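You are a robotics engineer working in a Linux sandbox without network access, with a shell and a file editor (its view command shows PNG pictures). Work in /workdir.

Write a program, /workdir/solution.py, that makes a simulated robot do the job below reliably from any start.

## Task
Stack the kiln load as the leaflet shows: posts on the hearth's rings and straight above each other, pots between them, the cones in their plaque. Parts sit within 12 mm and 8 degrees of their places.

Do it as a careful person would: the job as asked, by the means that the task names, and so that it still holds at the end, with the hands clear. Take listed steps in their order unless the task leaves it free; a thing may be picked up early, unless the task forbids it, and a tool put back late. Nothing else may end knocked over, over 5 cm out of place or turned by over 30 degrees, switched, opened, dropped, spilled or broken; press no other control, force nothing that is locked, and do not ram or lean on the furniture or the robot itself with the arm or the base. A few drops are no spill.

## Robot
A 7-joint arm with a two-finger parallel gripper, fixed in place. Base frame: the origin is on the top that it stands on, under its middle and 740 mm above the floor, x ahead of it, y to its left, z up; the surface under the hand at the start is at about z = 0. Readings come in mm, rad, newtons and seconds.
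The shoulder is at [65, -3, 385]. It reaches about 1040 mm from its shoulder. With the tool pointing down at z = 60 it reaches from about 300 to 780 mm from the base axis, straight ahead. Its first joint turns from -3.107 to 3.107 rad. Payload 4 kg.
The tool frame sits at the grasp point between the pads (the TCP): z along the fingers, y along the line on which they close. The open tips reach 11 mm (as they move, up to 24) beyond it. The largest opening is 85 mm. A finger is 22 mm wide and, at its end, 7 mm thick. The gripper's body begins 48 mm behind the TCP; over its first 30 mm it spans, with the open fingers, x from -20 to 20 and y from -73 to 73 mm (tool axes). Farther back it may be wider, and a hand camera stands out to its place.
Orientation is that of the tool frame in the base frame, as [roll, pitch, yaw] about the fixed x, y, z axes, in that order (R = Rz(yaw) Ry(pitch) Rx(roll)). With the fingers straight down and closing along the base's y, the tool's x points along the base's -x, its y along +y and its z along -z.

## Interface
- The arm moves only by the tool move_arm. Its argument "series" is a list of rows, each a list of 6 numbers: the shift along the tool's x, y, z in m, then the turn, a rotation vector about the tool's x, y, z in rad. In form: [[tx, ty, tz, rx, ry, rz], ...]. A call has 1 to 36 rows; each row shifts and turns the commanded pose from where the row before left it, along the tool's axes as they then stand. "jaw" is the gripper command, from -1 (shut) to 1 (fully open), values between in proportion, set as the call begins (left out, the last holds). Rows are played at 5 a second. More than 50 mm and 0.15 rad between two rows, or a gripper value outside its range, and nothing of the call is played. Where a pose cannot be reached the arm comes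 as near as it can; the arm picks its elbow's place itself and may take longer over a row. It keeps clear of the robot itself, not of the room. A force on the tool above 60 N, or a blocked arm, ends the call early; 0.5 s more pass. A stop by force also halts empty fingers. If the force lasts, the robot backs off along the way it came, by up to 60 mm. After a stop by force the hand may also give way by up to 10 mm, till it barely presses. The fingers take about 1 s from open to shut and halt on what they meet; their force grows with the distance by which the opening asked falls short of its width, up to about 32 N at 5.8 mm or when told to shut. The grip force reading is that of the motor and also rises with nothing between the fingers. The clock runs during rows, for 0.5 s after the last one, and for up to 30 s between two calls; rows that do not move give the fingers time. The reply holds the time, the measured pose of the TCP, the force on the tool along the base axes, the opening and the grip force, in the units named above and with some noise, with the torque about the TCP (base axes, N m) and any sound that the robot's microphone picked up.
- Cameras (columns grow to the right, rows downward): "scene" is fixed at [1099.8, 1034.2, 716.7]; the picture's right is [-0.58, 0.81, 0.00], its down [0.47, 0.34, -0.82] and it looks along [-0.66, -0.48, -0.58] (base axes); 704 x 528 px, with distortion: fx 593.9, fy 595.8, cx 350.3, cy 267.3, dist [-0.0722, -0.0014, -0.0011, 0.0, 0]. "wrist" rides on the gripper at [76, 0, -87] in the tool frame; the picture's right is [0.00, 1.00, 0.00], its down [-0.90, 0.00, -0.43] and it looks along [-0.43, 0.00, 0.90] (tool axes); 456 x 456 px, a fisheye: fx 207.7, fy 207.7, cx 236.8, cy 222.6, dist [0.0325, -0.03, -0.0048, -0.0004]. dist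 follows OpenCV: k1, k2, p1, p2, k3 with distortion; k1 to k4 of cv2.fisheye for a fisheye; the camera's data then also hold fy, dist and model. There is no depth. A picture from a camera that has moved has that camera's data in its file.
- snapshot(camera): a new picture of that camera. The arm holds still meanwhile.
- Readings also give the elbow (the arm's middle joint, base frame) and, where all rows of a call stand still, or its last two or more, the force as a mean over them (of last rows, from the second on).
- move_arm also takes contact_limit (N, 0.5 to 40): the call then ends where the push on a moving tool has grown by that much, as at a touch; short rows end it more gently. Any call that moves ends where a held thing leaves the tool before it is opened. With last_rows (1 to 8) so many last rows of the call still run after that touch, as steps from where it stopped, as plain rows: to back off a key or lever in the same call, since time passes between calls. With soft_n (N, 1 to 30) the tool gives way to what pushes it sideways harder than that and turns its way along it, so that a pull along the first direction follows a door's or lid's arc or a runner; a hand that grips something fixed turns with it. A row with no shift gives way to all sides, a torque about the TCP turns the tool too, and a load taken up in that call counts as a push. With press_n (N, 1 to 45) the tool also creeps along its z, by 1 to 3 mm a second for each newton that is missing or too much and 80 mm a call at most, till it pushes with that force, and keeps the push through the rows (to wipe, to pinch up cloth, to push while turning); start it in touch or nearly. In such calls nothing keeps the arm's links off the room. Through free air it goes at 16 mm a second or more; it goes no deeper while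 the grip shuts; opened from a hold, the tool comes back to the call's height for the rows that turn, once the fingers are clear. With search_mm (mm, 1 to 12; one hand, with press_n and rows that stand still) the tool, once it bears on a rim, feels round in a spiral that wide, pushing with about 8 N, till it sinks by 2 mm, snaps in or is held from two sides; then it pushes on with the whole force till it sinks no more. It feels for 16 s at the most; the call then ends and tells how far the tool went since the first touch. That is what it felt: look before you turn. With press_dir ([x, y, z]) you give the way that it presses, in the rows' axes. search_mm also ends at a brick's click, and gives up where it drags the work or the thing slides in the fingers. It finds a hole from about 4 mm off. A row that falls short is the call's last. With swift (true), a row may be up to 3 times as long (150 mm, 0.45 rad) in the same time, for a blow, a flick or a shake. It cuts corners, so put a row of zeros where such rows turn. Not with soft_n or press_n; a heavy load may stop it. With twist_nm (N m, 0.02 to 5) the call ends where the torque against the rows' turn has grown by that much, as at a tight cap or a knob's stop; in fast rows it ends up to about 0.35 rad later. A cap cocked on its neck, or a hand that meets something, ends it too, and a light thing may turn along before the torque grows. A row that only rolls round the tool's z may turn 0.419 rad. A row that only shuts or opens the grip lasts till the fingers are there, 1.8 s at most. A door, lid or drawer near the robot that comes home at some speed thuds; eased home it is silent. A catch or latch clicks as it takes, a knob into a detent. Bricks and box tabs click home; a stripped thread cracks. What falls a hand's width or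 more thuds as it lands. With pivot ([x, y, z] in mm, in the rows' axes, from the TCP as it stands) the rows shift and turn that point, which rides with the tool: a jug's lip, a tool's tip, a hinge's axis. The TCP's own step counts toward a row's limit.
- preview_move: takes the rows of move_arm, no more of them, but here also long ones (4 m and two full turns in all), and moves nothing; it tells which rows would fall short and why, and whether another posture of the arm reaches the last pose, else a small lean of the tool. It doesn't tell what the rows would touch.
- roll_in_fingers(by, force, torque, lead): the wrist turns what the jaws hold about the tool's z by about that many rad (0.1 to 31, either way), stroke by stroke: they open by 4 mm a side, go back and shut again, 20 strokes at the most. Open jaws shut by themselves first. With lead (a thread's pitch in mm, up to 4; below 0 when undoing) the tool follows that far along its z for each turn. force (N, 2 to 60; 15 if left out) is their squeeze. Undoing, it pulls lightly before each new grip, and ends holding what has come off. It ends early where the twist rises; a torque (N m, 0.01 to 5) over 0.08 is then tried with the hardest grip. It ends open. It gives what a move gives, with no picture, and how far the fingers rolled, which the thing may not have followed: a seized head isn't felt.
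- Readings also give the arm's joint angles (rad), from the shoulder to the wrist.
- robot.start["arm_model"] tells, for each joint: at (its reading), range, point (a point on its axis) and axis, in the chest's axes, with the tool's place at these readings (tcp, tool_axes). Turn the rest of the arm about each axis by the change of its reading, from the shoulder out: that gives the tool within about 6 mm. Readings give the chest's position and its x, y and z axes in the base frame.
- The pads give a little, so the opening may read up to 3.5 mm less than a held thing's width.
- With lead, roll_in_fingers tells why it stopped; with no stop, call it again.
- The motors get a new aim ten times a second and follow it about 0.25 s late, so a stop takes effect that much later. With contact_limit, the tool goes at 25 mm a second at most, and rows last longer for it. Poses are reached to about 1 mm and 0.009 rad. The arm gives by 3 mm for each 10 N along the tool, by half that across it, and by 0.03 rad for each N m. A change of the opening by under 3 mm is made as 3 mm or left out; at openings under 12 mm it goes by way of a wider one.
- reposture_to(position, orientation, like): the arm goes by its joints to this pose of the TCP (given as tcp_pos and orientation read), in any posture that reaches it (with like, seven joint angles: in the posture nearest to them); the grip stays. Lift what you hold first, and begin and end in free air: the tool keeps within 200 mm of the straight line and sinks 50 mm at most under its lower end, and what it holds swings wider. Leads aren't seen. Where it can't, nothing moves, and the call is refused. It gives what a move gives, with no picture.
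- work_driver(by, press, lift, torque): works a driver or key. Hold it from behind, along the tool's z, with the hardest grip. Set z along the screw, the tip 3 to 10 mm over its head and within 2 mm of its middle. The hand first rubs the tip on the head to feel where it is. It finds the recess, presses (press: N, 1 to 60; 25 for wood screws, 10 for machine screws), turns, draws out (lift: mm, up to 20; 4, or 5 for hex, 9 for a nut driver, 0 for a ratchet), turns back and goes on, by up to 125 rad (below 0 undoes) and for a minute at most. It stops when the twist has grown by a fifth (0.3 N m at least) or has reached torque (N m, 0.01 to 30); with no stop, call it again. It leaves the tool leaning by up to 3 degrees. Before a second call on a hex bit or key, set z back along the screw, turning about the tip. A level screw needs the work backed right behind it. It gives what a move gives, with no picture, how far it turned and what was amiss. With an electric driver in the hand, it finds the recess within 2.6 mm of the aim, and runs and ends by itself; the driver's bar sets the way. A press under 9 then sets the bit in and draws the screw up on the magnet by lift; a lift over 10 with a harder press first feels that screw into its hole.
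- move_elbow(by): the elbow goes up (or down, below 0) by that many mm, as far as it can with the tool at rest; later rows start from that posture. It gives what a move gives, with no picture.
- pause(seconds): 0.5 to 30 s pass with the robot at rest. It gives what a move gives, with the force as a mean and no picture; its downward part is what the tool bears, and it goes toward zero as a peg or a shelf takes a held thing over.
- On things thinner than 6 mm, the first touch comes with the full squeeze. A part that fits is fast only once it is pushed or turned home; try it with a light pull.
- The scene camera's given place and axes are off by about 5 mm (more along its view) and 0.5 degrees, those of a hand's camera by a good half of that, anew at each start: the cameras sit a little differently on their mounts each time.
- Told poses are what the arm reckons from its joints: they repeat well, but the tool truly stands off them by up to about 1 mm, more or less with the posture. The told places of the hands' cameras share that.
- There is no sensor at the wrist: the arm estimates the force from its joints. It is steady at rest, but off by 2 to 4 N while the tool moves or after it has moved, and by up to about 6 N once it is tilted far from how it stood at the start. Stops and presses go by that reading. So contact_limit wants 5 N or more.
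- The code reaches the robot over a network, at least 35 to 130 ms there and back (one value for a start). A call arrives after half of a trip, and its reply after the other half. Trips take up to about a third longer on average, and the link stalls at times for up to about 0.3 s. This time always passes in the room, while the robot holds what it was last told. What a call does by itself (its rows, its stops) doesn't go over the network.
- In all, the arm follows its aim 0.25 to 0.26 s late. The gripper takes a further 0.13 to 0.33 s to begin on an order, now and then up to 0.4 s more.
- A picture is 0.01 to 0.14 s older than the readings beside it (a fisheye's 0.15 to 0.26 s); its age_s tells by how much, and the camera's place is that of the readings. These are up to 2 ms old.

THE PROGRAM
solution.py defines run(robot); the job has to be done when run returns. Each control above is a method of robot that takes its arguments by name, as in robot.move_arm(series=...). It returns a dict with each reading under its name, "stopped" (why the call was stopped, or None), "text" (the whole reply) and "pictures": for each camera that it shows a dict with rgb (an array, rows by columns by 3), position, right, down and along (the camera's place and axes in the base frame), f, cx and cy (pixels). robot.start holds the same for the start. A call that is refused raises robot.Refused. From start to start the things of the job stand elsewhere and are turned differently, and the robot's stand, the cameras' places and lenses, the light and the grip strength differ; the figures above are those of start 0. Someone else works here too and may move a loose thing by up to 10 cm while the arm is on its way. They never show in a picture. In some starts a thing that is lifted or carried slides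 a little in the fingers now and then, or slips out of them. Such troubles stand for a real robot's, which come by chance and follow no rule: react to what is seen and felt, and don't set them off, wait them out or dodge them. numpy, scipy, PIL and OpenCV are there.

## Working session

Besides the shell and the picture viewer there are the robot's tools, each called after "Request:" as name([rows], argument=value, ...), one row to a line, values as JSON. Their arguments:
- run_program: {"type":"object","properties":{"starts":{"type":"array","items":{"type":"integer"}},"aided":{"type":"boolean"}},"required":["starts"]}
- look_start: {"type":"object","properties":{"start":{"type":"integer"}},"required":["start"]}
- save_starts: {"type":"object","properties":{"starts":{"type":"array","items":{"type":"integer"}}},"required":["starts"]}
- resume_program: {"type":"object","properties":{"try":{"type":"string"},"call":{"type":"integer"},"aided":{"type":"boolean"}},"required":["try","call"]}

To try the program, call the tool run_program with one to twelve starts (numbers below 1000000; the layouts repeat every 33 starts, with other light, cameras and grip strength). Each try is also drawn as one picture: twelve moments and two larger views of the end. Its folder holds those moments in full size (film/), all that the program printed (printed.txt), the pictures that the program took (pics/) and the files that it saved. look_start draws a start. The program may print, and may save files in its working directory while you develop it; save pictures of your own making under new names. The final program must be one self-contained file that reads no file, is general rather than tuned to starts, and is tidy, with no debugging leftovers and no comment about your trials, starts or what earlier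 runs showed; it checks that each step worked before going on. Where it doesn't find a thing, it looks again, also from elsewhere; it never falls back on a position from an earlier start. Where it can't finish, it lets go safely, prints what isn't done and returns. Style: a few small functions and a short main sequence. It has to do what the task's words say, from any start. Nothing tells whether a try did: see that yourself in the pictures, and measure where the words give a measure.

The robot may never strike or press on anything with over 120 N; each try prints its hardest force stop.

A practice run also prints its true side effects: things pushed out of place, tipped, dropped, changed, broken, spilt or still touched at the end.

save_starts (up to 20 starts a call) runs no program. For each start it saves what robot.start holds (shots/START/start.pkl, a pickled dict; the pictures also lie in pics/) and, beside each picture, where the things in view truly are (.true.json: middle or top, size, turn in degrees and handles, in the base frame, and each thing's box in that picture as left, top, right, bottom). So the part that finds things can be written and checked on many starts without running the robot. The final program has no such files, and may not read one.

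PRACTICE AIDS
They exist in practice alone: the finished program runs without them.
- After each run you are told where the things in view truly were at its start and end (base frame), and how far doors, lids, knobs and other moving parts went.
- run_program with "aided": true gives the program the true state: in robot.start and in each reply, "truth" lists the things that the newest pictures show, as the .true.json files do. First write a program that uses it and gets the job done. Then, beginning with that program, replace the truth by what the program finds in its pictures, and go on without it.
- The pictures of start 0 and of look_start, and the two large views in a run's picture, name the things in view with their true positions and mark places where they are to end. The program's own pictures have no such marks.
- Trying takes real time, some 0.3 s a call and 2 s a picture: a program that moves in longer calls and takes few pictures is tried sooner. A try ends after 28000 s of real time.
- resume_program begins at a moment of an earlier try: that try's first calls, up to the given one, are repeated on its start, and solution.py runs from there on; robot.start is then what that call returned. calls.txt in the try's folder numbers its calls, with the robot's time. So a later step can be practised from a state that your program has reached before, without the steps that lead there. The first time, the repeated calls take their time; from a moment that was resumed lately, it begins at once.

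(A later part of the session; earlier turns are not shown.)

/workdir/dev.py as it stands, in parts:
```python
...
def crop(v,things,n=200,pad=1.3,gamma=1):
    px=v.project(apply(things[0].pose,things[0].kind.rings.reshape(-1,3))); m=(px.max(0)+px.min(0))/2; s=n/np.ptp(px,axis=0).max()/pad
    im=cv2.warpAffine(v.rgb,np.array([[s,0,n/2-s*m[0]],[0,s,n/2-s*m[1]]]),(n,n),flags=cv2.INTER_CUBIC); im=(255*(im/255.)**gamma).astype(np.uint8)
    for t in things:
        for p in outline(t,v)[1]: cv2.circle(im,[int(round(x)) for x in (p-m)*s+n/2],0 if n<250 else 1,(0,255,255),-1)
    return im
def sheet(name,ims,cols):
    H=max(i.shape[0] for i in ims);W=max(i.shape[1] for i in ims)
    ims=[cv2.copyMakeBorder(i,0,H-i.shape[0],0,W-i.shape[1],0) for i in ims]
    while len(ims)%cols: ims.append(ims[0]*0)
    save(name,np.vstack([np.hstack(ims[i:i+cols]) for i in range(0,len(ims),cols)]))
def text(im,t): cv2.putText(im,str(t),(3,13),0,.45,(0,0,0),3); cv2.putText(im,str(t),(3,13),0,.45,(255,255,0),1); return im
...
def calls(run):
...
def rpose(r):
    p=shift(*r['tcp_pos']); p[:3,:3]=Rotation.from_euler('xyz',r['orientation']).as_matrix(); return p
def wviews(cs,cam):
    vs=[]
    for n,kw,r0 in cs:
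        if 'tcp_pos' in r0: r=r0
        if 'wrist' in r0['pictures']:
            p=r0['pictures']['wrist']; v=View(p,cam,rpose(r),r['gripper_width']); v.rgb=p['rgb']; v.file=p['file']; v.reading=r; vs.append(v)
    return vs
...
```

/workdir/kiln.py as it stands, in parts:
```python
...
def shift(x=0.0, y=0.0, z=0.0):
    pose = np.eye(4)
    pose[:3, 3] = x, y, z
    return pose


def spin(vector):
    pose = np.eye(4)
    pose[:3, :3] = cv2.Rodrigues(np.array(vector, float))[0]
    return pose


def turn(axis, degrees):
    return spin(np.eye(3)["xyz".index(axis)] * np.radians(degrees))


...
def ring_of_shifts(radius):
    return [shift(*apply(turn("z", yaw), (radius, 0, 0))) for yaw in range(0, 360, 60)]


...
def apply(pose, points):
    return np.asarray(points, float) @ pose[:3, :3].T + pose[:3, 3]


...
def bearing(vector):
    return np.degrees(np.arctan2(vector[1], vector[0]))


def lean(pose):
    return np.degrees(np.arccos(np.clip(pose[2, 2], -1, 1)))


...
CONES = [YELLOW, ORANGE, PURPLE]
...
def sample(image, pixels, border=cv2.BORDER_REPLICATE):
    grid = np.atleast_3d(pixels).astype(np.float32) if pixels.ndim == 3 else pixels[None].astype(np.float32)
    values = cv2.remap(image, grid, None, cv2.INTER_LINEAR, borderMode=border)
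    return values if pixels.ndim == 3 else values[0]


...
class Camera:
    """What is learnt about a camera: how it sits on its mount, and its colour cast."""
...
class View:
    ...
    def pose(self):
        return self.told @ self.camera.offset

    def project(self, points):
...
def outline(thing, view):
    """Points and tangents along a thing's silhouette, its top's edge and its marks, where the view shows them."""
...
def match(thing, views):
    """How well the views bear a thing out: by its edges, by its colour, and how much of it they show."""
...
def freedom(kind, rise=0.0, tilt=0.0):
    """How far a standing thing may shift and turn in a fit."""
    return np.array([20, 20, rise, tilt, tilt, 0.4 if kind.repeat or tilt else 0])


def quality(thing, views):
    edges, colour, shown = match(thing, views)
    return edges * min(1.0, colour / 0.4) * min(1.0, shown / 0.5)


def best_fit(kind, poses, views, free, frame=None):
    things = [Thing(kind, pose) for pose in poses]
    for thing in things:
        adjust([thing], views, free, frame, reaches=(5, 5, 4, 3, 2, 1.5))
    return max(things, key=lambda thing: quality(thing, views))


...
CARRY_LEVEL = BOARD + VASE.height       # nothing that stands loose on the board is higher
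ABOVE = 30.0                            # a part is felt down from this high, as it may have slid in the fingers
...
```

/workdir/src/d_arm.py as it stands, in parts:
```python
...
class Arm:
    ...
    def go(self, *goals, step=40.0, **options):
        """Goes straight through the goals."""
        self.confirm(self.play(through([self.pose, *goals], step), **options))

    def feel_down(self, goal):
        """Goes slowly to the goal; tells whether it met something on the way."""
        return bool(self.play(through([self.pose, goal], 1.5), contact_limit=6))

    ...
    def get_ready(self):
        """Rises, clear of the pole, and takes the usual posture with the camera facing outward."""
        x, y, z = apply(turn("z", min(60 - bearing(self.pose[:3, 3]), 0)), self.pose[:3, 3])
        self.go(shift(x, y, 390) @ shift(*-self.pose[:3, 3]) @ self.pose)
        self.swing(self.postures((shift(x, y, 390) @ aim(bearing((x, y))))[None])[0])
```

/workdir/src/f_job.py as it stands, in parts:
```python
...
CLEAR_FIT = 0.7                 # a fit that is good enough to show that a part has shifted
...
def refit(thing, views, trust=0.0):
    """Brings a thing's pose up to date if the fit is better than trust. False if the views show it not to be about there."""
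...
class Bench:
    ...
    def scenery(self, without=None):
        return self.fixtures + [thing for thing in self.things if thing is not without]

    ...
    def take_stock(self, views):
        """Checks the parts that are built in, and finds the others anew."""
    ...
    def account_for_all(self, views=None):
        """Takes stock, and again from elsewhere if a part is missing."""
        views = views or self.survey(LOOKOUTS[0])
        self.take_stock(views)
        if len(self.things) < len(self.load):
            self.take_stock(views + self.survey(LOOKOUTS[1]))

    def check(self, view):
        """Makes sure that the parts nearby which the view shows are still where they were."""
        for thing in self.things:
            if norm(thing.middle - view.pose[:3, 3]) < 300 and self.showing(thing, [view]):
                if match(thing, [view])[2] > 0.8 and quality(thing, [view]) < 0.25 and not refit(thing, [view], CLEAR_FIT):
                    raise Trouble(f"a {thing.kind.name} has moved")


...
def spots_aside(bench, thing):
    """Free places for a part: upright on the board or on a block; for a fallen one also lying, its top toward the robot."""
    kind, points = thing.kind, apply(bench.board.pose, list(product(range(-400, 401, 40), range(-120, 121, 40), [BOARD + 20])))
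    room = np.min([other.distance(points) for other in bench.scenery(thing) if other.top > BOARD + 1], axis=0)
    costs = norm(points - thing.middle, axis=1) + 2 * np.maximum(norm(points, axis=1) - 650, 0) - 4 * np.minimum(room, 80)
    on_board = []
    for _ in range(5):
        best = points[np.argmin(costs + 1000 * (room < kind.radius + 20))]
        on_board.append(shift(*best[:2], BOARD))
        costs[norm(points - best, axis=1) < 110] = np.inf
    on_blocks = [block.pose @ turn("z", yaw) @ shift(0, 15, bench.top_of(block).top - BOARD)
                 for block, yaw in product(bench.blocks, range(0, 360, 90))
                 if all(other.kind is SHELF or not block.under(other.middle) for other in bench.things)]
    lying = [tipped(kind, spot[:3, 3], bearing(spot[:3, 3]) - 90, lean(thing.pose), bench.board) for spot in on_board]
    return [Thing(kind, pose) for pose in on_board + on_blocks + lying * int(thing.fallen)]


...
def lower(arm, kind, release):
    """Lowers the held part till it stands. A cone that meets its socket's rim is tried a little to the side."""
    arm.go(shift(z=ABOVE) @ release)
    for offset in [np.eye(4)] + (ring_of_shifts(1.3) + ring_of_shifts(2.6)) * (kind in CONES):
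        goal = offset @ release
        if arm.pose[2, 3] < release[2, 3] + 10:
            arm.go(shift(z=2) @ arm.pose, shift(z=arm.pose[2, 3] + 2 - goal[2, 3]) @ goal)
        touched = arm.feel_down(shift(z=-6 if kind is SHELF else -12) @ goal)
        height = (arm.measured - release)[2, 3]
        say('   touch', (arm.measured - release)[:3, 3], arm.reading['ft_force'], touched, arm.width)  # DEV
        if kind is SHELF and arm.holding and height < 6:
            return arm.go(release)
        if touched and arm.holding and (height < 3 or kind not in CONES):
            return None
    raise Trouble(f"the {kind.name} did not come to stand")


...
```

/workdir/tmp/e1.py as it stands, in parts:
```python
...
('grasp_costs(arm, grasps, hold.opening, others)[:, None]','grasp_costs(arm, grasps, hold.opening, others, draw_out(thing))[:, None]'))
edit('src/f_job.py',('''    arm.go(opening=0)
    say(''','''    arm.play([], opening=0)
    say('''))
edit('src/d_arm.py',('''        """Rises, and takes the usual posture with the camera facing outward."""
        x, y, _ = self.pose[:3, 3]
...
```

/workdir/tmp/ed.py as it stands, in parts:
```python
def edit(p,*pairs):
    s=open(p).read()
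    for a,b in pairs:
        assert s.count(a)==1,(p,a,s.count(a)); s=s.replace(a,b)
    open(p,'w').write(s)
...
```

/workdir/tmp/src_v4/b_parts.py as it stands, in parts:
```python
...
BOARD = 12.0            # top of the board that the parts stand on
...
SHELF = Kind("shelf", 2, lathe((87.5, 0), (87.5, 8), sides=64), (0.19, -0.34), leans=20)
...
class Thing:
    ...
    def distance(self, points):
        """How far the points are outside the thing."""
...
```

View /workdir/runs/023_start0/film.png

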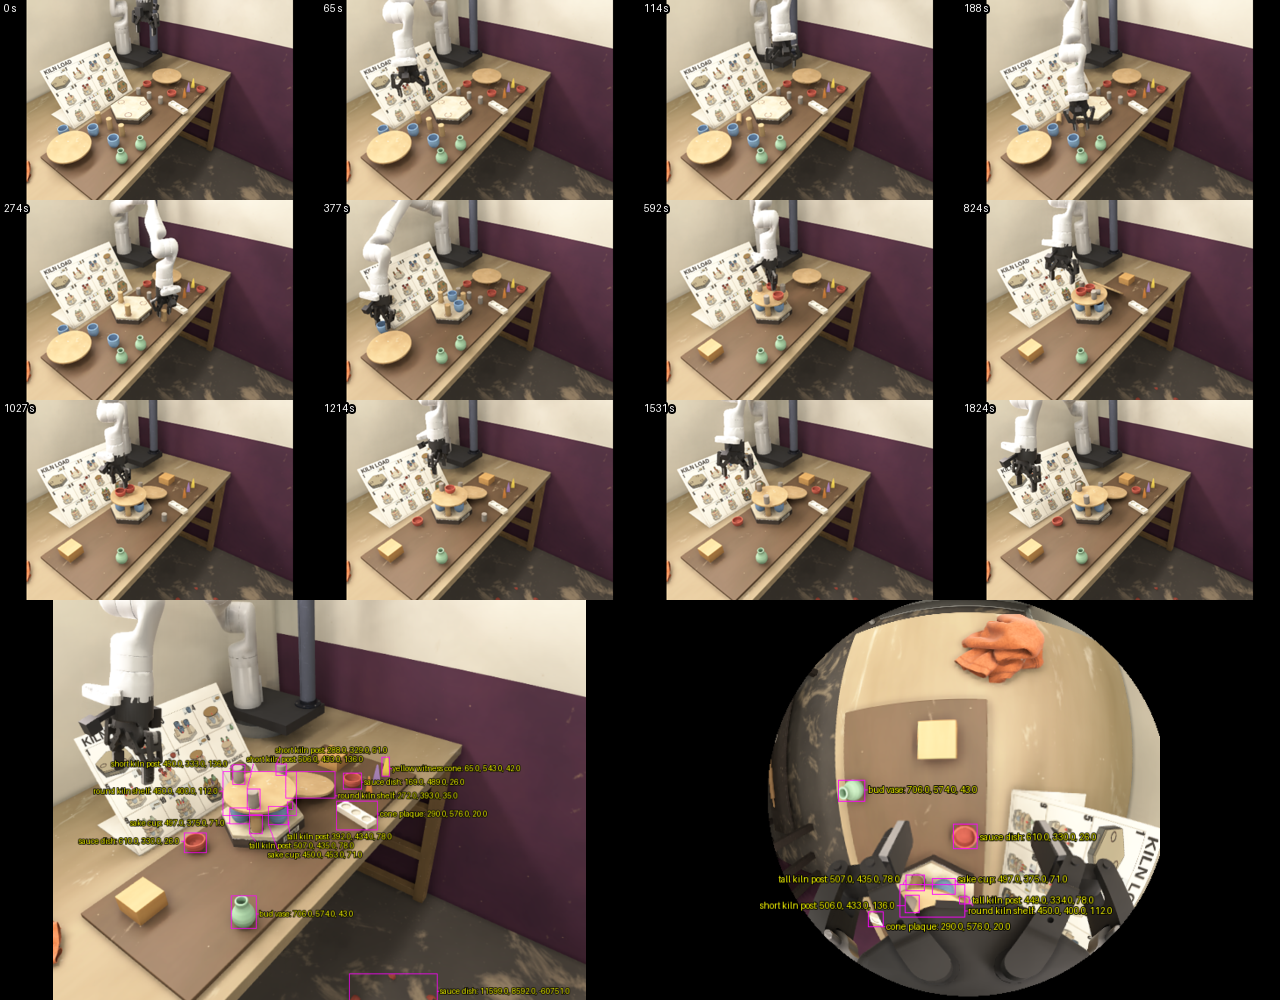

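```bash
cd /workdir; for s in 0 9 11; do echo == $s; grep -E "^DROP|^TROUBLE|GAP -[1-9][0-9]\.|GAP -9\.|GAP -6\." runs/023_start$s/log.txt | cut -c1-130; done; echo; grep -v -E "guess|picture|refit|options|GAP" runs/023_start11/log.txt | tail -32 | cut -c1-140; grep -n "picture" runs/023_start11/log.txt | tail -3; tail -5 runs/023_start11/calls.txt
```

```text
== 0
DROP 0 ('tall post', 'lifted') {'tilt': 40}
TROUBLE the tall post is not held as it should be 33
DROP 0 ('vase', 'lifted') {'tilt': 50}
   GAP -16.9 shelf with vase call 357
TROUBLE stopped in row 15: the arm was blocked (forearm on something outside); the commanded pose is now the measured one 357
   GAP -9.4 shelf with vase call 358
   GAP -42.9 shelf with vase call 360
   GAP -40.4 shelf with vase call 361
   GAP -40.4 shelf with vase call 362
   GAP -6.7 shelf with vase call 363
TROUBLE a short post has moved 417
TROUBLE a short post has moved 514
TROUBLE no short post was found that can be brought to its place 601
TROUBLE no short post was found that can be brought to its place 633
TROUBLE no short post was found that can be brought to its place 666
TROUBLE no short post was found that can be brought to its place 699
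TROUBLE no short post was found that can be brought to its place 732
== 9
DROP 9 ('cup', 'lifted') {'tilt': 65}
TROUBLE the cup is not held as it should be 87
DROP 9 ('short post', 'lifted') {'tilt': 55}
   GAP -15.4 shelf with short post call 230
   GAP -14.6 shelf with short post call 231
   GAP -14.6 shelf with short post call 232
TROUBLE the short post is not held as it should be 233
TROUBLE a cup has moved 270
== 11
DROP 11 ('tall post', 'carried') {'down': 15, 'tilt': 40}
TROUBLE the tall post is not held as it should be 55
DROP 11 ('dish', 'lifted') {'tilt': 65}
   GAP -15.6 shelf with dish call 296
   GAP -15.6 shelf with dish call 297
   GAP -15.6 shelf with dish call 298
   GAP -15.6 shelf with dish call 299
   GAP -15.6 shelf with dish call 300
TROUBLE the dish is not held as it should be 301
TROUBLE no dish was found that can be brought to its place 302
TROUBLE no dish was found that can be brought to its place 302
TROUBLE no dish was found that can be brought to its place 302
TROUBLE no dish was found that can be brought to its place 302

   grip 20.4 25.2 [-3.2, 2.6, 3.9] [ 0.57 -4.84 -1.33]
   lifted 8.2 [-1.92, 5.8, -1.02]
   touch [ 0.05  0.21 -4.24] [0.1, -0.9, 6.3] False 8.2
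STEP short post [448.27 335.06 116.  ] 0 3 3
   from short post [300.45 475.61  12.  ] to [448.27 335.06 116.  ] tilt 0 0 width 26
   grip 25.5 24.6 [-0.2, 0.8, 1.3] [ 0.14 -0.02 -0.12]
   lifted 25.5 [-0.66, 0.67, 0.39]
   touch [0.23 0.04 0.02] [-0.8, -0.2, 2.1] True 25.5
STEP short post [505.72 434.9  116.  ] 0 2 2
   from short post [300.58 400.7   12.  ] to [505.72 434.9  116.  ] tilt 0 0 width 26
   grip 25.5 25.7 [0.3, 1.3, 2.0] [-0.1  -0.14 -0.42]
   lifted 25.5 [-1.32, 0.41, -0.48]
   touch [0.38 0.5  1.52] [-0.3, 0.4, 1.8] True 25.5
STEP short post [390.54 434.73 116.  ] 0 1 1
   from short post [300.57 325.9   12.  ] to [390.54 434.73 116.  ] tilt 15 15 width 26
   grip 25.5 24.3 [0.6, 0.0, 2.4] [ 0.03 -0.3  -0.16]
   lifted 25.5 [-0.37, -0.07, 1.03]
   touch [0.26 0.49 0.15] [-0.5, 0.4, 2.3] True 25.5
STEP dish [448.1 454.1 116. ] 0 3 3
   from dish [235.88 408.13  12.  ] to [448.1 454.1 116. ] tilt 0 0 width 49
   grip 47.9 24.9 [-0.7, 1.9, 2.7] [-0.05  0.49 -0.32]
   lifted 47.9 [-1.18, 0.24, -0.25]
DROP 11 ('dish', 'lifted') {'tilt': 65}
TROUBLE the dish is not held as it should be 301
STEP dish [448.1 454.1 116. ] 0 0 0
TROUBLE no dish was found that can be brought to its place 302
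STEP dish [448.1 454.1 116. ] 0 0 0
TROUBLE no dish was found that can be brought to its place 302
STEP dish [448.1 454.1 116. ] 0 0 0
TROUBLE no dish was found that can be brought to its place 302
STEP dish [448.1 454.1 116. ] 0 0 0
TROUBLE no dish was found that can be brought to its place 302
284:   picture 284 t 572.2
289:   picture 288 t 579.5
291:   picture 291 t 582.7
298 599.9 s move_arm
299 601.6 s move_arm
300 603.1 s move_arm
301 605.0 s move_arm
302 606.7 s move_arm
```

```bash
cd /workdir; grep -E "^STEP|^   from|^TROUBLE" runs/023_start9/log.txt | tail -n +26 | head -24 | cut -c1-120; python - <<'E'
from dev import *
cs=calls('023_start11')
for i in range(294,len(cs)):
    n,kw,r=cs[i]
    if 'tcp_pos' in r: print(i,n,r['clock'],np.array(r['tcp_pos']),round(180-lean(rpose(r))),np.array(r['joint angles']),r['gripper_width'],r['stopped'])
E
```

```text
STEP tall post [393.25 434.89  48.  ] 1 1 0
   from cup [487.92 463.82  48.  ] to [610.87 451.23  12.  ] tilt 15 15 width 48
STEP tall post [393.25 434.89  48.  ] 0 1 0
   from plaque [282.03 576.77  12.  ] to [251.09 571.91  12.  ] tilt 0 0 width 34
STEP tall post [393.25 434.89  48.  ] 0 1 0
   from plaque [251.79 571.57  12.  ] to [251.09 571.91  12.  ] tilt 0 0 width 34
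STEP tall post [393.25 434.89  48.  ] 0 1 0
   from plaque [251.14 571.52  12.  ] to [251.09 571.91  12.  ] tilt 0 0 width 34
STEP tall post [393.25 434.89  48.  ] 0 1 0
   from plaque [251.46 571.54  12.  ] to [251.09 571.91  12.  ] tilt 0 0 width 34
STEP tall post [393.25 434.89  48.  ] 0 1 0
   from plaque [251.54 571.56  12.  ] to [251.09 571.91  12.  ] tilt 0 0 width 34
STEP tall post [393.25 434.89  48.  ] 0 1 0
   from plaque [251.82 571.63  12.  ] to [251.09 571.91  12.  ] tilt 0 0 width 34
STEP tall post [393.25 434.89  48.  ] 0 1 0
   from plaque [251.47 571.53  12.  ] to [251.09 571.91  12.  ] tilt 0 0 width 34
STEP tall post [393.25 434.89  48.  ] 0 1 0
   from plaque [251.21 571.45  12.  ] to [251.09 571.91  12.  ] tilt 0 0 width 34
STEP tall post [393.25 434.89  48.  ] 0 1 0
   from plaque [251.75 571.59  12.  ] to [251.09 571.91  12.  ] tilt 0 0 width 34
STEP tall post [393.25 434.89  48.  ] 0 1 0
   from plaque [251.07 571.69  12.  ] to [251.09 571.91  12.  ] tilt 0 0 width 34
STEP tall post [393.25 434.89  48.  ] 0 1 0
   from plaque [251.08 571.39  12.  ] to [251.09 571.91  12.  ] tilt 0 0 width 34
294 move_arm 589.5 [236.6 407.8  67.2] 0 [ 1.16  0.85  0.    1.87  0.    0.43 -0.38] 47.9 None
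295 move_arm 590.9 [236.6 407.7  67.1] 0 [ 1.16  0.85  0.    1.87  0.    0.43 -0.38] 47.9 None
296 move_arm 596.2 [236.9 408.   69.8] 64 [ 1.86  1.45  0.21  2.43 -0.75 -1.43 -0.72] 47.9 None
297 move_arm 597.9 [236.9 408.   69.7] 64 [ 1.86  1.45  0.21  2.43 -0.75 -1.43 -0.72] 47.9 None
298 move_arm 599.9 [236.1 407.9  70.7] 64 [ 1.86  1.44  0.21  2.43 -0.74 -1.42 -0.72] 64.9 None
299 move_arm 601.6 [236.2 407.9  70.7] 64 [ 1.86  1.44  0.21  2.43 -0.74 -1.42 -0.72] 64.9 None
300 move_arm 603.1 [236.2 407.4 127.3] 65 [ 1.87  1.29  0.23  2.53 -0.73 -1.42 -0.68] 64.9 None
301 move_arm 605.0 [236.2 407.4 127.1] 65 [ 1.87  1.3   0.23  2.53 -0.73 -1.42 -0.68] 0.0 None
302 move_arm 606.7 [227.3 400.7 132. ] 65 [ 1.26  1.42 -0.54  2.53 -0.8  -2.05 -0.09] 0.0 None
```

```bash
cd /workdir; for r in 023_start1017 023_start7 023_start1009 019_start117; do echo == $r; awk '/^STEP plaque/{f=1} f' runs/$r/log.txt | grep -v -E "guess|picture|options|GAP|found [^pyo]|lifted" | grep -v -E "refit (tall|short|cup|dish|shelf|vase)" | awk '/^   touch/{gsub(/[\[\]]/," "); printf " (%s %s %s)", $2,$3,$4; t=1; next} {if(t)print ""; t=0; print}' | sed 's/  */ /g' | cut -c1-330 | head -36; done
```

```text
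== 023_start1017
STEP plaque [400.45 441.08 164. ] 0 1 1
 from plaque [221.22 576.79 12. ] to [400.45 441.08 164. ] tilt 0 0 width 34
 refit plaque [-0.2 1.21 0. ] 0.2 [0.94 0.72 1. ] [221.02 578. 12. ]
 refit plaque [-0.18 0.32 0. ] 0.1 [0.95 0.72 1. ] [220.84 578.32 12. ]
 grip 33.8 30.5 [0.3, 0.6, 3.1] [ 0.33 -0.15 -0.21]
 (0.55 0.42 0.21)
 refit plaque [0.69 0.2 0. ] 0.3 [0.89 0.53 0.99] [401.14 441.28 164. ]
STEP yellow cone [436.84 441.02 174. ] 0 1 1
 from yellow cone [ 4.77 553.05 12. ] to [436.84 441.02 174. ] tilt 0 0 width 17.5
 refit yellow cone [0.48 1.14 0. ] 1.9 [0.83 0.87 1. ] [ 5.25 554.19 12. ]
 refit yellow cone [-0.2 0.63 0. ] 3.3 [0.84 0.79 1. ] [ 5.06 554.82 12. ]
 grip 17.3 30.4 [-0.9, 0.8, 3.2] [-0.2 0.25 -0.4 ]
 (-0.03 0.22 3.7) (1.07 0.22 3.7) (1.07 0.92 3.6) (-0.33 0.92 3.8) (-1.53 0.02 3.5) (-0.43 -1.28 3.5) (0.27 -1.28 3.7) (2.57 0.72 3.4) (1.57 2.22 3.6) (-1.23 2.02 3.5) (-2.73 -0.08 3.6) (-1.13 -2.18 3.5) (1.07 -2.88 3.7)
TROUBLE the yellow cone did not come to stand 384
 refit yellow cone [-0.11 -0.48 0. ] 18.7 [-0.08 0.39 2.41] [437.85 437.62 177.71]
 refit plaque [-0.26 -1.32 0. ] 0.5 [0.87 0.52 2.91] [400.88 439.96 164. ]
 found yellow cone [ 3.55 554.7 42. ] 0 0.73
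 found orange cone [126.23 537.94 42. ] 0 0.72
 found purple cone [ 71.2 537.94 42. ] 0 0.7
STEP yellow cone [436.57 439.39 174. ] 0 1 1
 from yellow cone [ 3.55 554.7 12. ] to [436.57 439.39 174. ] tilt 0 0 width 17.5
 refit yellow cone [0.59 0.36 0. ] 2.4 [0.79 0.96 1. ] [ 4.13 555.06 12. ]
 refit yellow cone [ 0.11 -0.1 0. ] 0.7 [0.83 0.94 1. ] [ 4.24 554.96 12. ]
 grip 17.3 30.7 [-0.8, 1.5, 2.9] [ 0.31 -0.22 -0.4 ]
 (0.52 0.27 7.7) (0.82 0.27 7.9) (1.02 0.67 7.8) (-0.88 1.67 7.4) (-1.38 -0.83 2.)
 refit yellow cone [0.96 0.46 0. ] 3.6 [0.75 0.99 1. ] [437.53 439.85 174. ]
STEP orange cone [400.88 439.96 174. ] 0 1 1
 from orange cone [126.23 537.94 12. ] to [400.88 439.96 174. ] tilt 0 0 width 17.5
 refit orange cone [-0.11 0.81 0. ] 3.8 [0.79 0.98 1. ] [126.13 538.75 12. ]
 refit orange cone [-0.06 0.62 0. ] 3.8 [0.84 0.98 1. ] [126.07 539.37 12. ]
 grip 17.3 30.4 [-0.2, 1.2, 1.8] [ 0.07 -0.57 0.1 ]
 (0.32 0.54 0.)
 refit orange cone [0.8 0.33 0. ] 1.4 [0.76 0.98 1. ] [401.68 440.29 174. ]
STEP purple cone [365.18 440.53 174. ] 0 1 1
 from purple cone [ 71.2 537.94 12. ] to [365.18 440.53 174. ] tilt 0 0 width 17.5
 refit purple cone [0.01 0.75 0. ] 1.7 [0.79 0.91 1. ] [ 71.21 538.69 12. ]
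== 023_start7
STEP plaque [450.42 443.72 164. ] 0 1 1
 from plaque [285.66 564.62 12. ] to [450.42 443.72 164. ] tilt 0 0 width 34
 refit plaque [-0.58 -0.49 0. ] 0.1 [0.91 0.75 1. ] [285.08 564.13 12. ]
 refit plaque [-0.19 -0.21 0. ] 0.1 [0.9 0.7 1. ] [284.9 563.92 12. ]
 grip 34.0 27.5 [-0.2, -0.8, 0.9] [ 0.2 -0.28 -0.41]
 (0.48 0.28 0.61)
 refit plaque [ 0.06 -0.58 0. ] 0.0 [0.77 0.52 0.99] [450.48 443.14 164. ]
STEP yellow cone [486.18 443.06 174. ] 0 1 1
 from yellow cone [ 68.05 539. 12. ] to [486.18 443.06 174. ] tilt 0 0 width 17.5
 refit yellow cone [-1.99 -0.04 0. ] 4.9 [0.8 0.93 1. ] [ 66.06 538.96 12. ]
 refit yellow cone [-0.1 -0.31 0. ] 4.2 [0.77 0.97 1. ] [ 65.96 538.65 12. ]
 grip 17.0 26.4 [-0.5, -0.7, 0.9] [-0.01 0.27 -0.2 ]
 (0.41 0.2 0.4)
 refit yellow cone [ 1.28 -0.76 0. ] 4.5 [0.67 0.97 1. ] [487.45 442.3 174. ]
STEP orange cone [450.48 443.14 174. ] 0 1 1
 from orange cone [175.99 539.79 12. ] to [450.48 443.14 174. ] tilt 0 0 width 17.5
 refit orange cone [0.73 1.14 0. ] 3.9 [0.73 0.84 1. ] [176.72 540.93 12. ]
 refit orange cone [-0.73 0.18 0. ] 3.7 [0.82 0.84 1. ] [175.98 541.11 12. ]
 grip 17.0 27.1 [0.3, 0.8, -0.1] [ 0.24 -0.41 0.3 ]
 (0.22 0.26 5.3) (1.32 -0.44 5.2) (0.62 1.86 5.) (-0.78 0.76 5.4) (-0.88 0.06 5.3) (-0.88 -0.94 5.4) (0.22 -1.14 5.4) (2.52 -0.04 5.2) (1.72 1.86 5.3) (-0.98 2.76 6.) (-2.88 -0.04 5.5) (-1.08 -2.34 5.4) (1.02 -2.44 5.2)
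TROUBLE the orange cone did not come to stand 522
 refit yellow cone [1.76 0.76 0. ] 3.7 [0.66 0.94 2.79] [487.93 443.82 174. ]
 refit orange cone [-0.77 -1.03 0. ] 20.2 [0.07 0.41 2.73] [450.74 439.73 179.2 ]
 found orange cone [174.13 541.68 42. ] 0 0.58
 found purple cone [132.85 547.1 42. ] 0 0.56
STEP orange cone [450.48 443.14 174. ] 0 1 1
 from orange cone [174.13 541.68 12. ] to [450.48 443.14 174. ] tilt 0 0 width 17.5
 refit orange cone [-1.29 -0.93 0. ] 0.7 [0.76 0.99 1. ] [172.84 540.75 12. ]
 refit orange cone [ 0. -0.27 0. ] 1.3 [0.79 0.99 1. ] [172.85 540.48 12. ]
 grip 17.0 26.8 [-0.8, 0.1, 1.4] [ 0.36 0.29 -0.6 ]
 (0.02 0.16 0.2)
 refit orange cone [ 2.18 -1.19 0. ] 4.0 [0.72 0.81 1. ] [452.66 441.95 174. ]
STEP purple cone [414.78 443.23 174. ] 0 1 1
 from purple cone [132.85 547.1 12. ] to [414.78 443.23 174. ] tilt 0 0 width 17.5
 refit purple cone [ 0.27 -0.6 0. ] 6.0 [0.77 0.99 1. ] [133.12 546.5 12. ]
 refit purple cone [0.33 0.09 0. ] 6.1 [0.79 0.99 1. ] [133.45 546.59 12. ]
== 023_start1009
STEP plaque [450.09 443.55 164. ] 0 1 1
 from plaque [285.49 564.98 12. ] to [450.09 443.55 164. ] tilt 0 0 width 34
 refit plaque [0.4 0.57 0. ] 0.1 [0.94 0.69 1. ] [285.89 565.55 12. ]
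 refit plaque [-0.06 0.27 0. ] 0.1 [0.94 0.73 1. ] [285.83 565.82 12. ]
 grip 33.9 39.9 [-1.1, -2.2, 2.0] [ 0.03 -0.22 -0.41]
 (0.31 0.25 0.21)
 refit plaque [0.44 1.26 0. ] 0.0 [0.85 0.49 0.95] [450.53 444.81 164. ]
STEP yellow cone [486.23 444.79 174. ] 0 1 1
 from yellow cone [ 79.72 550.29 12. ] to [486.23 444.79 174. ] tilt 0 0 width 17.5
 refit yellow cone [0.53 0.49 0. ] 1.9 [0.81 0.79 1. ] [ 80.26 550.77 12. ]
 refit yellow cone [0.1 0.56 0. ] 0.5 [0.83 0.77 1. ] [ 80.36 551.33 12. ]
 refit purple cone [-0.27 0.93 0. ] 8.1 [0.66 0.16 1. ] [120.25 540.68 12. ]
TROUBLE a purple cone has moved 366
 refit plaque [-0.36 -1.3 0. ] 0.0 [0.83 0.51 2.91] [450.17 443.51 164. ]
 found yellow cone [ 78.59 550.49 42. ] 0 0.63
 found orange cone [185.54 547.89 42. ] 0 0.68
 found purple cone [120.1 540.32 42. ] 0 0.73
STEP yellow cone [485.87 443.49 174. ] 0 1 1
 from yellow cone [ 78.59 550.49 12. ] to [485.87 443.49 174. ] tilt 0 0 width 17.5
 refit yellow cone [1.63 0.55 0. ] 4.9 [0.79 0.81 1. ] [ 80.22 551.04 12. ]
 refit yellow cone [0.39 0.15 0. ] 0.3 [0.83 0.77 1. ] [ 80.62 551.19 12. ]
 refit purple cone [1.16 0.26 0. ] 12.3 [0.66 0.16 1. ] [121.26 540.58 12. ]
TROUBLE a purple cone has moved 390
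 refit plaque [-0.17 0.08 0. ] 0.1 [0.84 0.52 2.77] [450. 443.59 164. ]
 found yellow cone [ 78.23 550.54 42. ] 0 0.64
 found orange cone [185.37 547.9 42. ] 0 0.68
 found purple cone [120.13 540.06 42. ] 0 0.73
STEP yellow cone [485.7 443.54 174. ] 0 1 1
 from yellow cone [ 78.23 550.54 12. ] to [485.7 443.54 174. ] tilt 15 15 width 17.5
 refit yellow cone [-1.17 -0.68 0. ] 6.3 [0.82 0.87 1. ] [ 77.07 549.86 12. ]
 refit yellow cone [-0.41 -0.16 0. ] 3.5 [0.71 0.86 1. ] [ 76.66 549.7 12. ]
 grip 18.5 39.6 [0.2, -0.5, 0.9] [ 0.34 -0.12 -0.34]
 (0.29 -0.6 5.14) (1.99 0.3 5.04) (0.89 1.4 5.14) (-0.81 0.7 1.34)
 refit yellow cone [-0.38 -0.89 0. ] 6.6 [0.65 0.41 1. ] [485.33 442.65 174. ]
STEP orange cone [450. 443.59 174. ] 0 1 1
 from orange cone [185.37 547.9 12. ] to [450. 443.59 174. ] tilt 0 0 width 17.5
== 019_start117
STEP plaque [449.19 442.27 164. ] 0 1 1
 from plaque [284.9 564.22 12. ] to [449.19 442.27 164. ] tilt 0 0 width 34
 refit plaque [-0.14 0.37 0. ] 0.1 [0.94 0.69 1. ] [284.76 564.59 12. ]
 refit plaque [-0.05 0.18 0. ] 0.2 [0.93 0.77 1. ] [284.71 564.77 12. ]
 grip 33.9 42.5 [-2.2, 1.2, 0.2] [-0.29 0.03 -0.61]
 (0.51 0.23 0.61)
 refit plaque [0.35 0.4 0. ] 0.1 [0.92 0.54 1. ] [449.54 442.67 164. ]
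STEP yellow cone [485.24 442.72 174. ] 0 1 1
 from yellow cone [ 64.84 538.99 12. ] to [485.24 442.72 174. ] tilt 0 0 width 17.5
 refit yellow cone [-0.1 0.71 0. ] 2.8 [0.8 0.87 1. ] [ 64.73 539.71 12. ]
 refit yellow cone [0.26 0.62 0. ] 3.7 [0.85 0.81 1. ] [ 64.99 540.32 12. ]
 grip 17.1 42.9 [-0.3, 0.3, 0.5] [-0.22 -0.53 -0.4 ]
 (0.65 0.78 -0.2) (1.35 0.48 -0.3) (1.35 0.98 -0.3) (0.85 1.38 -0.1) (0.15 0.78 -0.4) (0.35 0.18 -0.3) (0.95 0.38 -0.3) (2.45 0.68 -0.2) (2.65 2.38 -0.2) (-0.05 2.58 -0.3) (-1.35 1.08 -0.2) (-0.85 -0.62 -0.3) (1.75 -1.22 -0.5)
TROUBLE the yellow cone did not come to stand 410
 refit plaque [-0.28 -1.94 0. ] 0.5 [0.91 0.68 3. ] [449.27 440.73 164. ]
 found yellow cone [ 64.5 539.97 42. ] 0 0.56
 found orange cone [174.49 538.92 42. ] 0 0.66
 found purple cone [119.26 539.51 42. ] 0 0.66
STEP yellow cone [484.97 440.46 174. ] 0 1 1
 from yellow cone [ 64.5 539.97 12. ] to [484.97 440.46 174. ] tilt 0 0 width 17.5
 refit yellow cone [0.47 0.6 0. ] 5.4 [0.82 0.85 1. ] [ 64.97 540.57 12. ]
 refit yellow cone [0.24 0.47 0. ] 2.8 [0.84 0.84 1. ] [ 65.21 541.04 12. ]
 grip 17.1 43.1 [0.7, 1.9, 1.5] [-0.21 -0.21 -0.5 ]
 (0.35 0.39 0.5)
 refit yellow cone [0.38 0.33 0. ] 3.9 [0.75 0.94 1. ] [485.35 440.8 174. ]
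STEP orange cone [449.27 440.73 174. ] 0 1 1
 from orange cone [174.49 538.92 12. ] to [449.27 440.73 174. ] tilt 0 0 width 17.5
 refit orange cone [0.56 0.64 0. ] 2.8 [0.81 0.95 1. ] [175.04 539.55 12. ]
 refit orange cone [0.11 0.59 0. ] 1.3 [0.86 0.96 1. ] [175.15 540.15 12. ]
 grip 17.1 42.6 [0.0, 0.5, 1.1] [-0.54 -0.05 -0.2 ]
 (0.33 0.17 -0.1)
 refit orange cone [-0.18 0.63 0. ] 3.9 [0.73 0.98 1. ] [449.09 441.36 174. ]
STEP purple cone [413.57 441. 174. ] 0 1 1
 from purple cone [119.26 539.51 12. ] to [413.57 441. 174. ] tilt 0 0 width 17.5
 refit purple cone [0.7 0.07 0. ] 9.5 [0.76 0.84 1. ] [119.96 539.58 12. ]
 refit purple cone [0.14 0.65 0. ] 4.0 [0.86 0.73 1. ] [120.1 540.23 12. ]
```

```bash
cd /workdir; cat > tmp/cones.py <<'E'
from dev import *
import re,sys,collections
out=collections.defaultdict(list); ims=[]
for d in sorted(sum((glob.glob(f'runs/{p}*/') for p in sys.argv[1:]),[])):
    run=d[5:-1]; L=open(d+'log.txt').read().split('\n')
    l=next((l for l in L if l.startswith('hearth')),None)
    if not l: continue
    A=[np.array(x.split(),float) for x in re.findall(r'\[([^\]]*)\]',l)]; cam=Camera(); cam.offset=shift(*A[1])@spin(A[2]/1000); cam.cast=A[3]
    cs=None; pic=None
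    for i,l in enumerate(L):
        if l.startswith('   picture'): pic=int(l.split()[1]); single=not L[i-1].startswith('   picture')
        if l.startswith('   refit') and 'cone' in l and single:
            kind=next(k for k in CONES if k.name in l); A=[np.array(x.split(),float) for x in re.findall(r'\[([^\]]*)\]',l)]
            out[kind.name].append((A[1][1],A[1][0],run,pic,A[2]))
for k,v in out.items():
    v.sort(key=lambda x:x[0]); print(k,len(v),np.percentile([x[0] for x in v],[0,2,10,50]),[(x[0],x[1],x[2][4:]) for x in v[:5]])
for k in out:
  for x in out[k][:4 if 'purple' in k else 2]:
    run=x[2]; cs=calls(run); l=next(l for l in open(f'runs/{run}/log.txt') if l.startswith('hearth'))
    A=[np.array(y.split(),float) for y in re.findall(r'\[([^\]]*)\]',l)]; cam=Camera(); cam.offset=shift(*A[1])@spin(A[2]/1000); cam.cast=A[3]
    v=wviews(cs[x[3]-1:x[3]+1],cam)[-1]; kind=next(c for c in CONES if c.name==k)
    t=best_fit(kind,[shift(*x[4])@turn('z',a) for a in range(0,120,20)],[v],freedom(kind))
    _,px,_,_=outline(t,v); inner=v.project(t.middle)*.4+px*.6
    print(run,k,np.median(sample(v.tints,inner),0)-cam.cast,np.median(sample(v.rgb,inner),0),cam.cast,np.array(match(t,[v])))
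    ims.append(text(crop(v,[t],160,1.6),run[4:]))
sheet('a',ims,8)
E
OMP_NUM_THREADS=1 python tmp/cones.py 019 021 022 023
```

```text
yellow cone 110 [0.23 0.47 0.79 0.9 ] [(np.float64(0.23), np.float64(0.44), 'start127'), (np.float64(0.4), np.float64(0.44), 'start128'), (np.float64(0.41), np.float64(0.65), 'start1009'), (np.float64(0.75), np.float64(0.84), 'start1008'), (np.float64(0.77), np.float64(0.83), 'start1009')]
orange cone 101 [0.39 0.8  0.89 0.96] [(np.float64(0.39), np.float64(0.52), 'start128'), (np.float64(0.77), np.float64(0.78), 'start1009'), (np.float64(0.8), np.float64(0.72), 'start127'), (np.float64(0.81), np.float64(0.72), 'start7'), (np.float64(0.84), np.float64(0.73), 'start7')]
purple cone 101 [0.16 0.49 0.73 0.9 ] [(np.float64(0.16), np.float64(0.66), 'start1009'), (np.float64(0.16), np.float64(0.66), 'start1009'), (np.float64(0.49), np.float64(0.82), 'start1008'), (np.float64(0.62), np.float64(0.78), 'start1008'), (np.float64(0.65), np.float64(0.7), 'start1008')]
021_start127 yellow cone [ 0.02 -0.11] [237.  239.  206.5] [-0.02 -0.04] [0.41 0.4  1.  ]
022_start128 yellow cone [-0.    0.04] [255.  237.5 215. ] [ 0.07 -0.14] [0.45 0.4  1.  ]
022_start128 orange cone [ 0.1  -0.22] [232. 193. 131.] [ 0.07 -0.14] [0.52 0.39 1.  ]
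023_start1009 orange cone [ 0.28 -0.48] [254.5 187.5 105. ] [ 0.02 -0.06] [0.8  0.75 1.  ]
023_start1009 purple cone [0.39 0.16] [88. 55. 62.] [ 0.02 -0.06] [0.66 0.17 1.  ]
023_start1009 purple cone [0.39 0.16] [90. 57. 63.] [ 0.02 -0.06] [0.67 0.16 1.  ]
022_start1008 purple cone [0.38 0.28] [79. 53. 76.] [-0.04  0.02] [0.83 0.49 1.  ]
022_start1008 purple cone [0.37 0.28] [89.5 62.  88. ] [-0.04  0.02] [0.78 0.63 1.  ]
```

View /workdir/tmp/a.png

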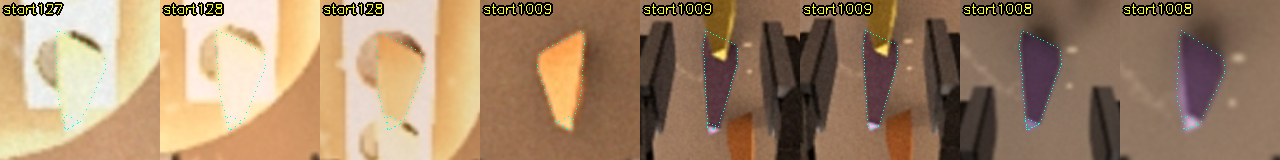

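```bash
cd /workdir; cat > tmp/e2.py <<'E'
from ed import edit
edit('src/f_job.py',
('''                if match(thing, [view])[2] > 0.8 and quality(thing, [view]) < 0.25 and not refit(thing, [view], CLEAR_FIT):
''','''                edges, _, shown = match(thing, [view])
                if shown > 0.8 and edges < 0.25 and not refit(thing, [view], CLEAR_FIT):
'''),
('''        if len(self.things) < len(self.load):
            self.take_stock(''','''        if len(self.things) < len(self.load):
            with suppress(Trouble):
                self.arm.get_ready()
            self.take_stock('''),
('''    room = np.min([other.distance(points) for other in bench.scenery(thing) if other.top > BOARD + 1], axis=0)
    costs = norm(points - thing.middle, axis=1) + 2 * np.maximum(norm(points, axis=1) - 650, 0) - 4 * np.minimum(room, 80)
''','''    room = np.min([other.distance(points) for other in bench.scenery() if other.top > BOARD + 1], axis=0) - kind.radius
    costs = norm(points - thing.middle, axis=1) + 2 * np.maximum(norm(points, axis=1) - 650, 0) - 4 * np.minimum(room, 60)
'''),
('(room < kind.radius + 20)','(room < 20)'),
('''    """Lowers the held part till it stands. A cone that meets its socket's rim is tried a little to the side."""
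    arm.go(shift(z=ABOVE) @ release)
    for offset in [np.eye(4)] + (ring_of_shifts(1.3) + ring_of_shifts(2.6)) * (kind in CONES):
        goal = offset @ release
        if arm.pose[2, 3] < release[2, 3] + 10:
            arm.go(shift(z=2) @ arm.pose, shift(z=arm.pose[2, 3] + 2 - goal[2, 3]) @ goal)
        touched = arm.feel_down(shift(z=-6 if kind is SHELF else -12) @ goal)
        height = (arm.measured - release)[2, 3]
''','''    """Lowers the held part till it stands. A cone is tried here and there till it goes deeper than its socket's rim."""
    arm.go(shift(z=ABOVE) @ release)
    goals, rim = [release], 6.5
    if kind in CONES and release[2, 3] > CARRY_LEVEL:
        goals += [step @ release for step in (*ring_of_shifts(1.3), np.eye(4), *ring_of_shifts(2.6))]
    for goal in goals:
        if goal is not release:
            arm.go(shift(z=9) @ arm.pose, shift(z=arm.pose[2, 3] + 9 - goal[2, 3]) @ goal)
        touched = arm.feel_down(shift(z=-6 if kind is SHELF else -12) @ goal)
        height = (arm.measured - release)[2, 3]
        rim = max(rim, height)
'''),
('''(height < 3 or kind not in CONES)''','''(len(goals) == 1 or height < rim - 3.5)'''))
edit('src/d_arm.py',('''        x, y, z = apply(turn("z", min(60 - bearing(self.pose[:3, 3]), 0)), self.pose[:3, 3])
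        self.go(shift(x, y, 390) @ shift(*-self.pose[:3, 3]) @ self.pose)
''','''        x, y, z = apply(turn("z", min(60 - bearing(self.pose[:3, 3]), 0)), self.pose[:3, 3])
        self.go(shift(z=max(280 - z, 0)) @ self.pose, shift(*np.subtract((x, y, 390), self.pose[:3, 3])) @ self.pose)
'''))
E
python tmp/e2.py; ./build.sh; grep -n -i "cone" tmp/src_v3/*.py | grep -v "^tmp/src_v3/b_parts.py.*Kind(" | cut -c12-220; grep -n "CONE_SHAPE" tmp/src_v3/b_parts.py
```

```text
b_parts.py:52:CONE_SHAPE = lathe((11.7, 0), (11.7, 16), (3, 60), sides=3, start=90)
b_parts.py:71:CONES = [YELLOW, ORANGE, PURPLE]
b_parts.py:72:PARTS = [SHELF, CUP, DISH, VASE, *CONES, PLAQUE, TALL, SHORT]
b_parts.py:140:    places += [(cone, x, 43, 162) for cone, (x, _, _) in zip(CONES, SOCKETS)]
c_see.py:220:    poses = [resting(kind, pose @ turn("z", yaw), floor) for yaw in range(0, 120 if kind in CONES else 1, 30)]
c_see.py:246:    seen, least = [], 0.42 if kind in CONES else 0.52
e_plan.py:9:         VASE: [(44, 22, 12), (25, 56, 8)], PLAQUE: [(34, 11, 7)], **dict.fromkeys(CONES, [(17.5, 15, 5.3)])}
e_plan.py:28:    """The ways to grip a part. A shelf is pinched by its rim, and a fallen cone by its two upper faces."""
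e_plan.py:35:    elif kind in CONES and thing.fallen:
e_plan.py:41:        for (width, height, beyond), tilt, heading in product(GRIPS[kind], tilts, (0, 180) if kind in CONES else (0,)):
e_plan.py:43:            tool = shift(0, 2.9 * (kind in CONES), height) @ aim(heading, tilt) @ shift(z=overlap - tip_reach(width))
f_job.py:25:    guesses = [thing.pose @ turn("z", yaw) for yaw in ((0, -20, 20) if kind in CONES else (0,))]
f_job.py:31:    least = 0.3 if kind in CONES else 0.45
f_job.py:133:        due = [place for place in self.undone()[:1] if place.kind is kind and kind in (SHELF, *CONES)]
f_job.py:184:    if place.kind in CONES:
f_job.py:244:    """Lowers the held part till it stands. A cone that meets its socket's rim is tried a little to the side."""
f_job.py:246:    for offset in [np.eye(4)] + (ring_of_shifts(1.3) + ring_of_shifts(2.6)) * (kind in CONES):
f_job.py:255:        if touched and arm.holding and (height < 3 or kind not in CONES):
f_job.py:278:        if not refit(thing, [view], CLEAR_FIT * (thing.kind in CONES)):
rec.py:27: 3: {('yellow cone','lifted',1): dict(tilt=30), ('plaque','carried',1): dict(down=30, tilt=15, by=(10, -15, 0))},
52:CONE_SHAPE = lathe((11.7, 0), (11.7, 16), (3, 60), sides=3, start=90)
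68:YELLOW = Kind("yellow cone", 1, CONE_SHAPE, (0.16, -0.75), 120, lies=96)
69:ORANGE = Kind("orange cone", 1, CONE_SHAPE, (0.5, -0.65), 120, lies=96)
70:PURPLE = Kind("purple cone", 1, CONE_SHAPE, (0.26, 0.33), 120, lies=96)
```

```bash
cd /workdir; sed -n 27,46p tmp/src_v3/e_plan.py; ls runs | sed -n '1,200p' | grep -E "^0(17|18|20)" | tr '\n' ' '; for r in runs/018*; do echo $r; tail -22 $r/log.txt | cut -c1-170; break; done; cat tmp/trace.py
```

```text
def holds(thing):
    """The ways to grip a part. A shelf is pinched by its rim, and a fallen cone by its two upper faces."""
    kind, found = thing.kind, []
    if kind is SHELF:
        for roll in (90, -90):
            level = shift(85.5, 0, 4) @ aim(180, 90, roll)
            on_block = [Hold(shift(81, 0, 6) @ aim(180, tilt, roll), level, 8, 70 - tilt / 2, 42) for tilt in (62, 55)]
            found += on_block if thing.top < 100 else [Hold(sloped(3) @ level, level, 8, 36, 42)]
    elif kind in CONES and thing.fallen:
        for roll in (0, 180):
            tool = shift(0, -2.7, 15) @ aim(-90, 80, roll) @ shift(z=-tip_reach(17))
            found.append(Hold(tool, tool, 17, 34, 30))
    else:
        tilts = (45, 60, 75) + ((90, 115, 135, -65, -90, -115) if thing.fallen else (0, 15, -15, 30, -30))
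        for (width, height, beyond), tilt, heading in product(GRIPS[kind], tilts, (0, 180) if kind in CONES else (0,)):
            overlap = min(beyond, 6) if abs(tilt) > 40 else beyond
            tool = shift(0, 2.9 * (kind in CONES), height) @ aim(heading, tilt) @ shift(z=overlap - tip_reach(width))
            found.append(Hold(tool, tool, width, width + 16, width + 12))
    return found

runs/018_start8
   closed 12.4 36.5 [-1.1, 1.2, 5.6] [0.8 0.7 2.7]
   picture 135 t 232.7
   lifted 0.0 27.5 None
   picture 137 t 234.8
   later 0.0
   picture 145 t 251.9
   picture 147 t 253.4
cone [468.5 403.9  52.8] 93 0.8900953526584425
VARIANT 96 10 0 25 touch True [-0.  -0.   8.4] [-0.2, 1.2, 0.5]
   closed 6.8 37.0 [-0.4, -0.4, 3.3] [ 0.7 -0.4  2.9]
   picture 154 t 264.4
   lifted 0.0 27.1 stopped in row 4: the held thing left the tool; the commanded pose is now the measured one
   picture 156 t 265.6
   picture 162 t 274.7
   picture 164 t 276.2
cone [466.2 420.7  51.4] 97 0.8824780628039224
VARIANT 80 15 14 0 touch True [-0.2  0.3  1.4] [0.8, 1.7, 2.9]
   closed 14.9 2.3 [1.4, 1.9, 4.1] [0.9 0.1 1.7]
   picture 171 t 285.0
   lifted 14.9 1.5 None
   picture 173 t 287.1
   later 14.9
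import sys
sys.path.insert(0,'tmp')
from moves import load
from dev import *
np.set_printoptions(precision=1)
cs=load(sys.argv[1]); name=sys.argv[4]
for i in range(int(sys.argv[2]),int(sys.argv[3])):
    n,k,r=cs[i]
    if 'tcp_pos' not in r: print(i,n); continue
    P=rpose(r); ts=[t for t in r.get('truth',[]) if name in t['name']]; t=min(ts,key=lambda t:norm(np.array(t['centre'])-P[:3,3]),default=None)
    print(i,n[:4],len(k.get('series',[])),r['clock'],P[:3,3],'z',(P[:3,2]*100).round(),'w',r['gripper_width'],'F',r['ft_force'],t and (t['centre'],t['tilt']),(r['stopped'] or '')[:50],np.array(r['joint angles']) if len(sys.argv)>5 else '')
```

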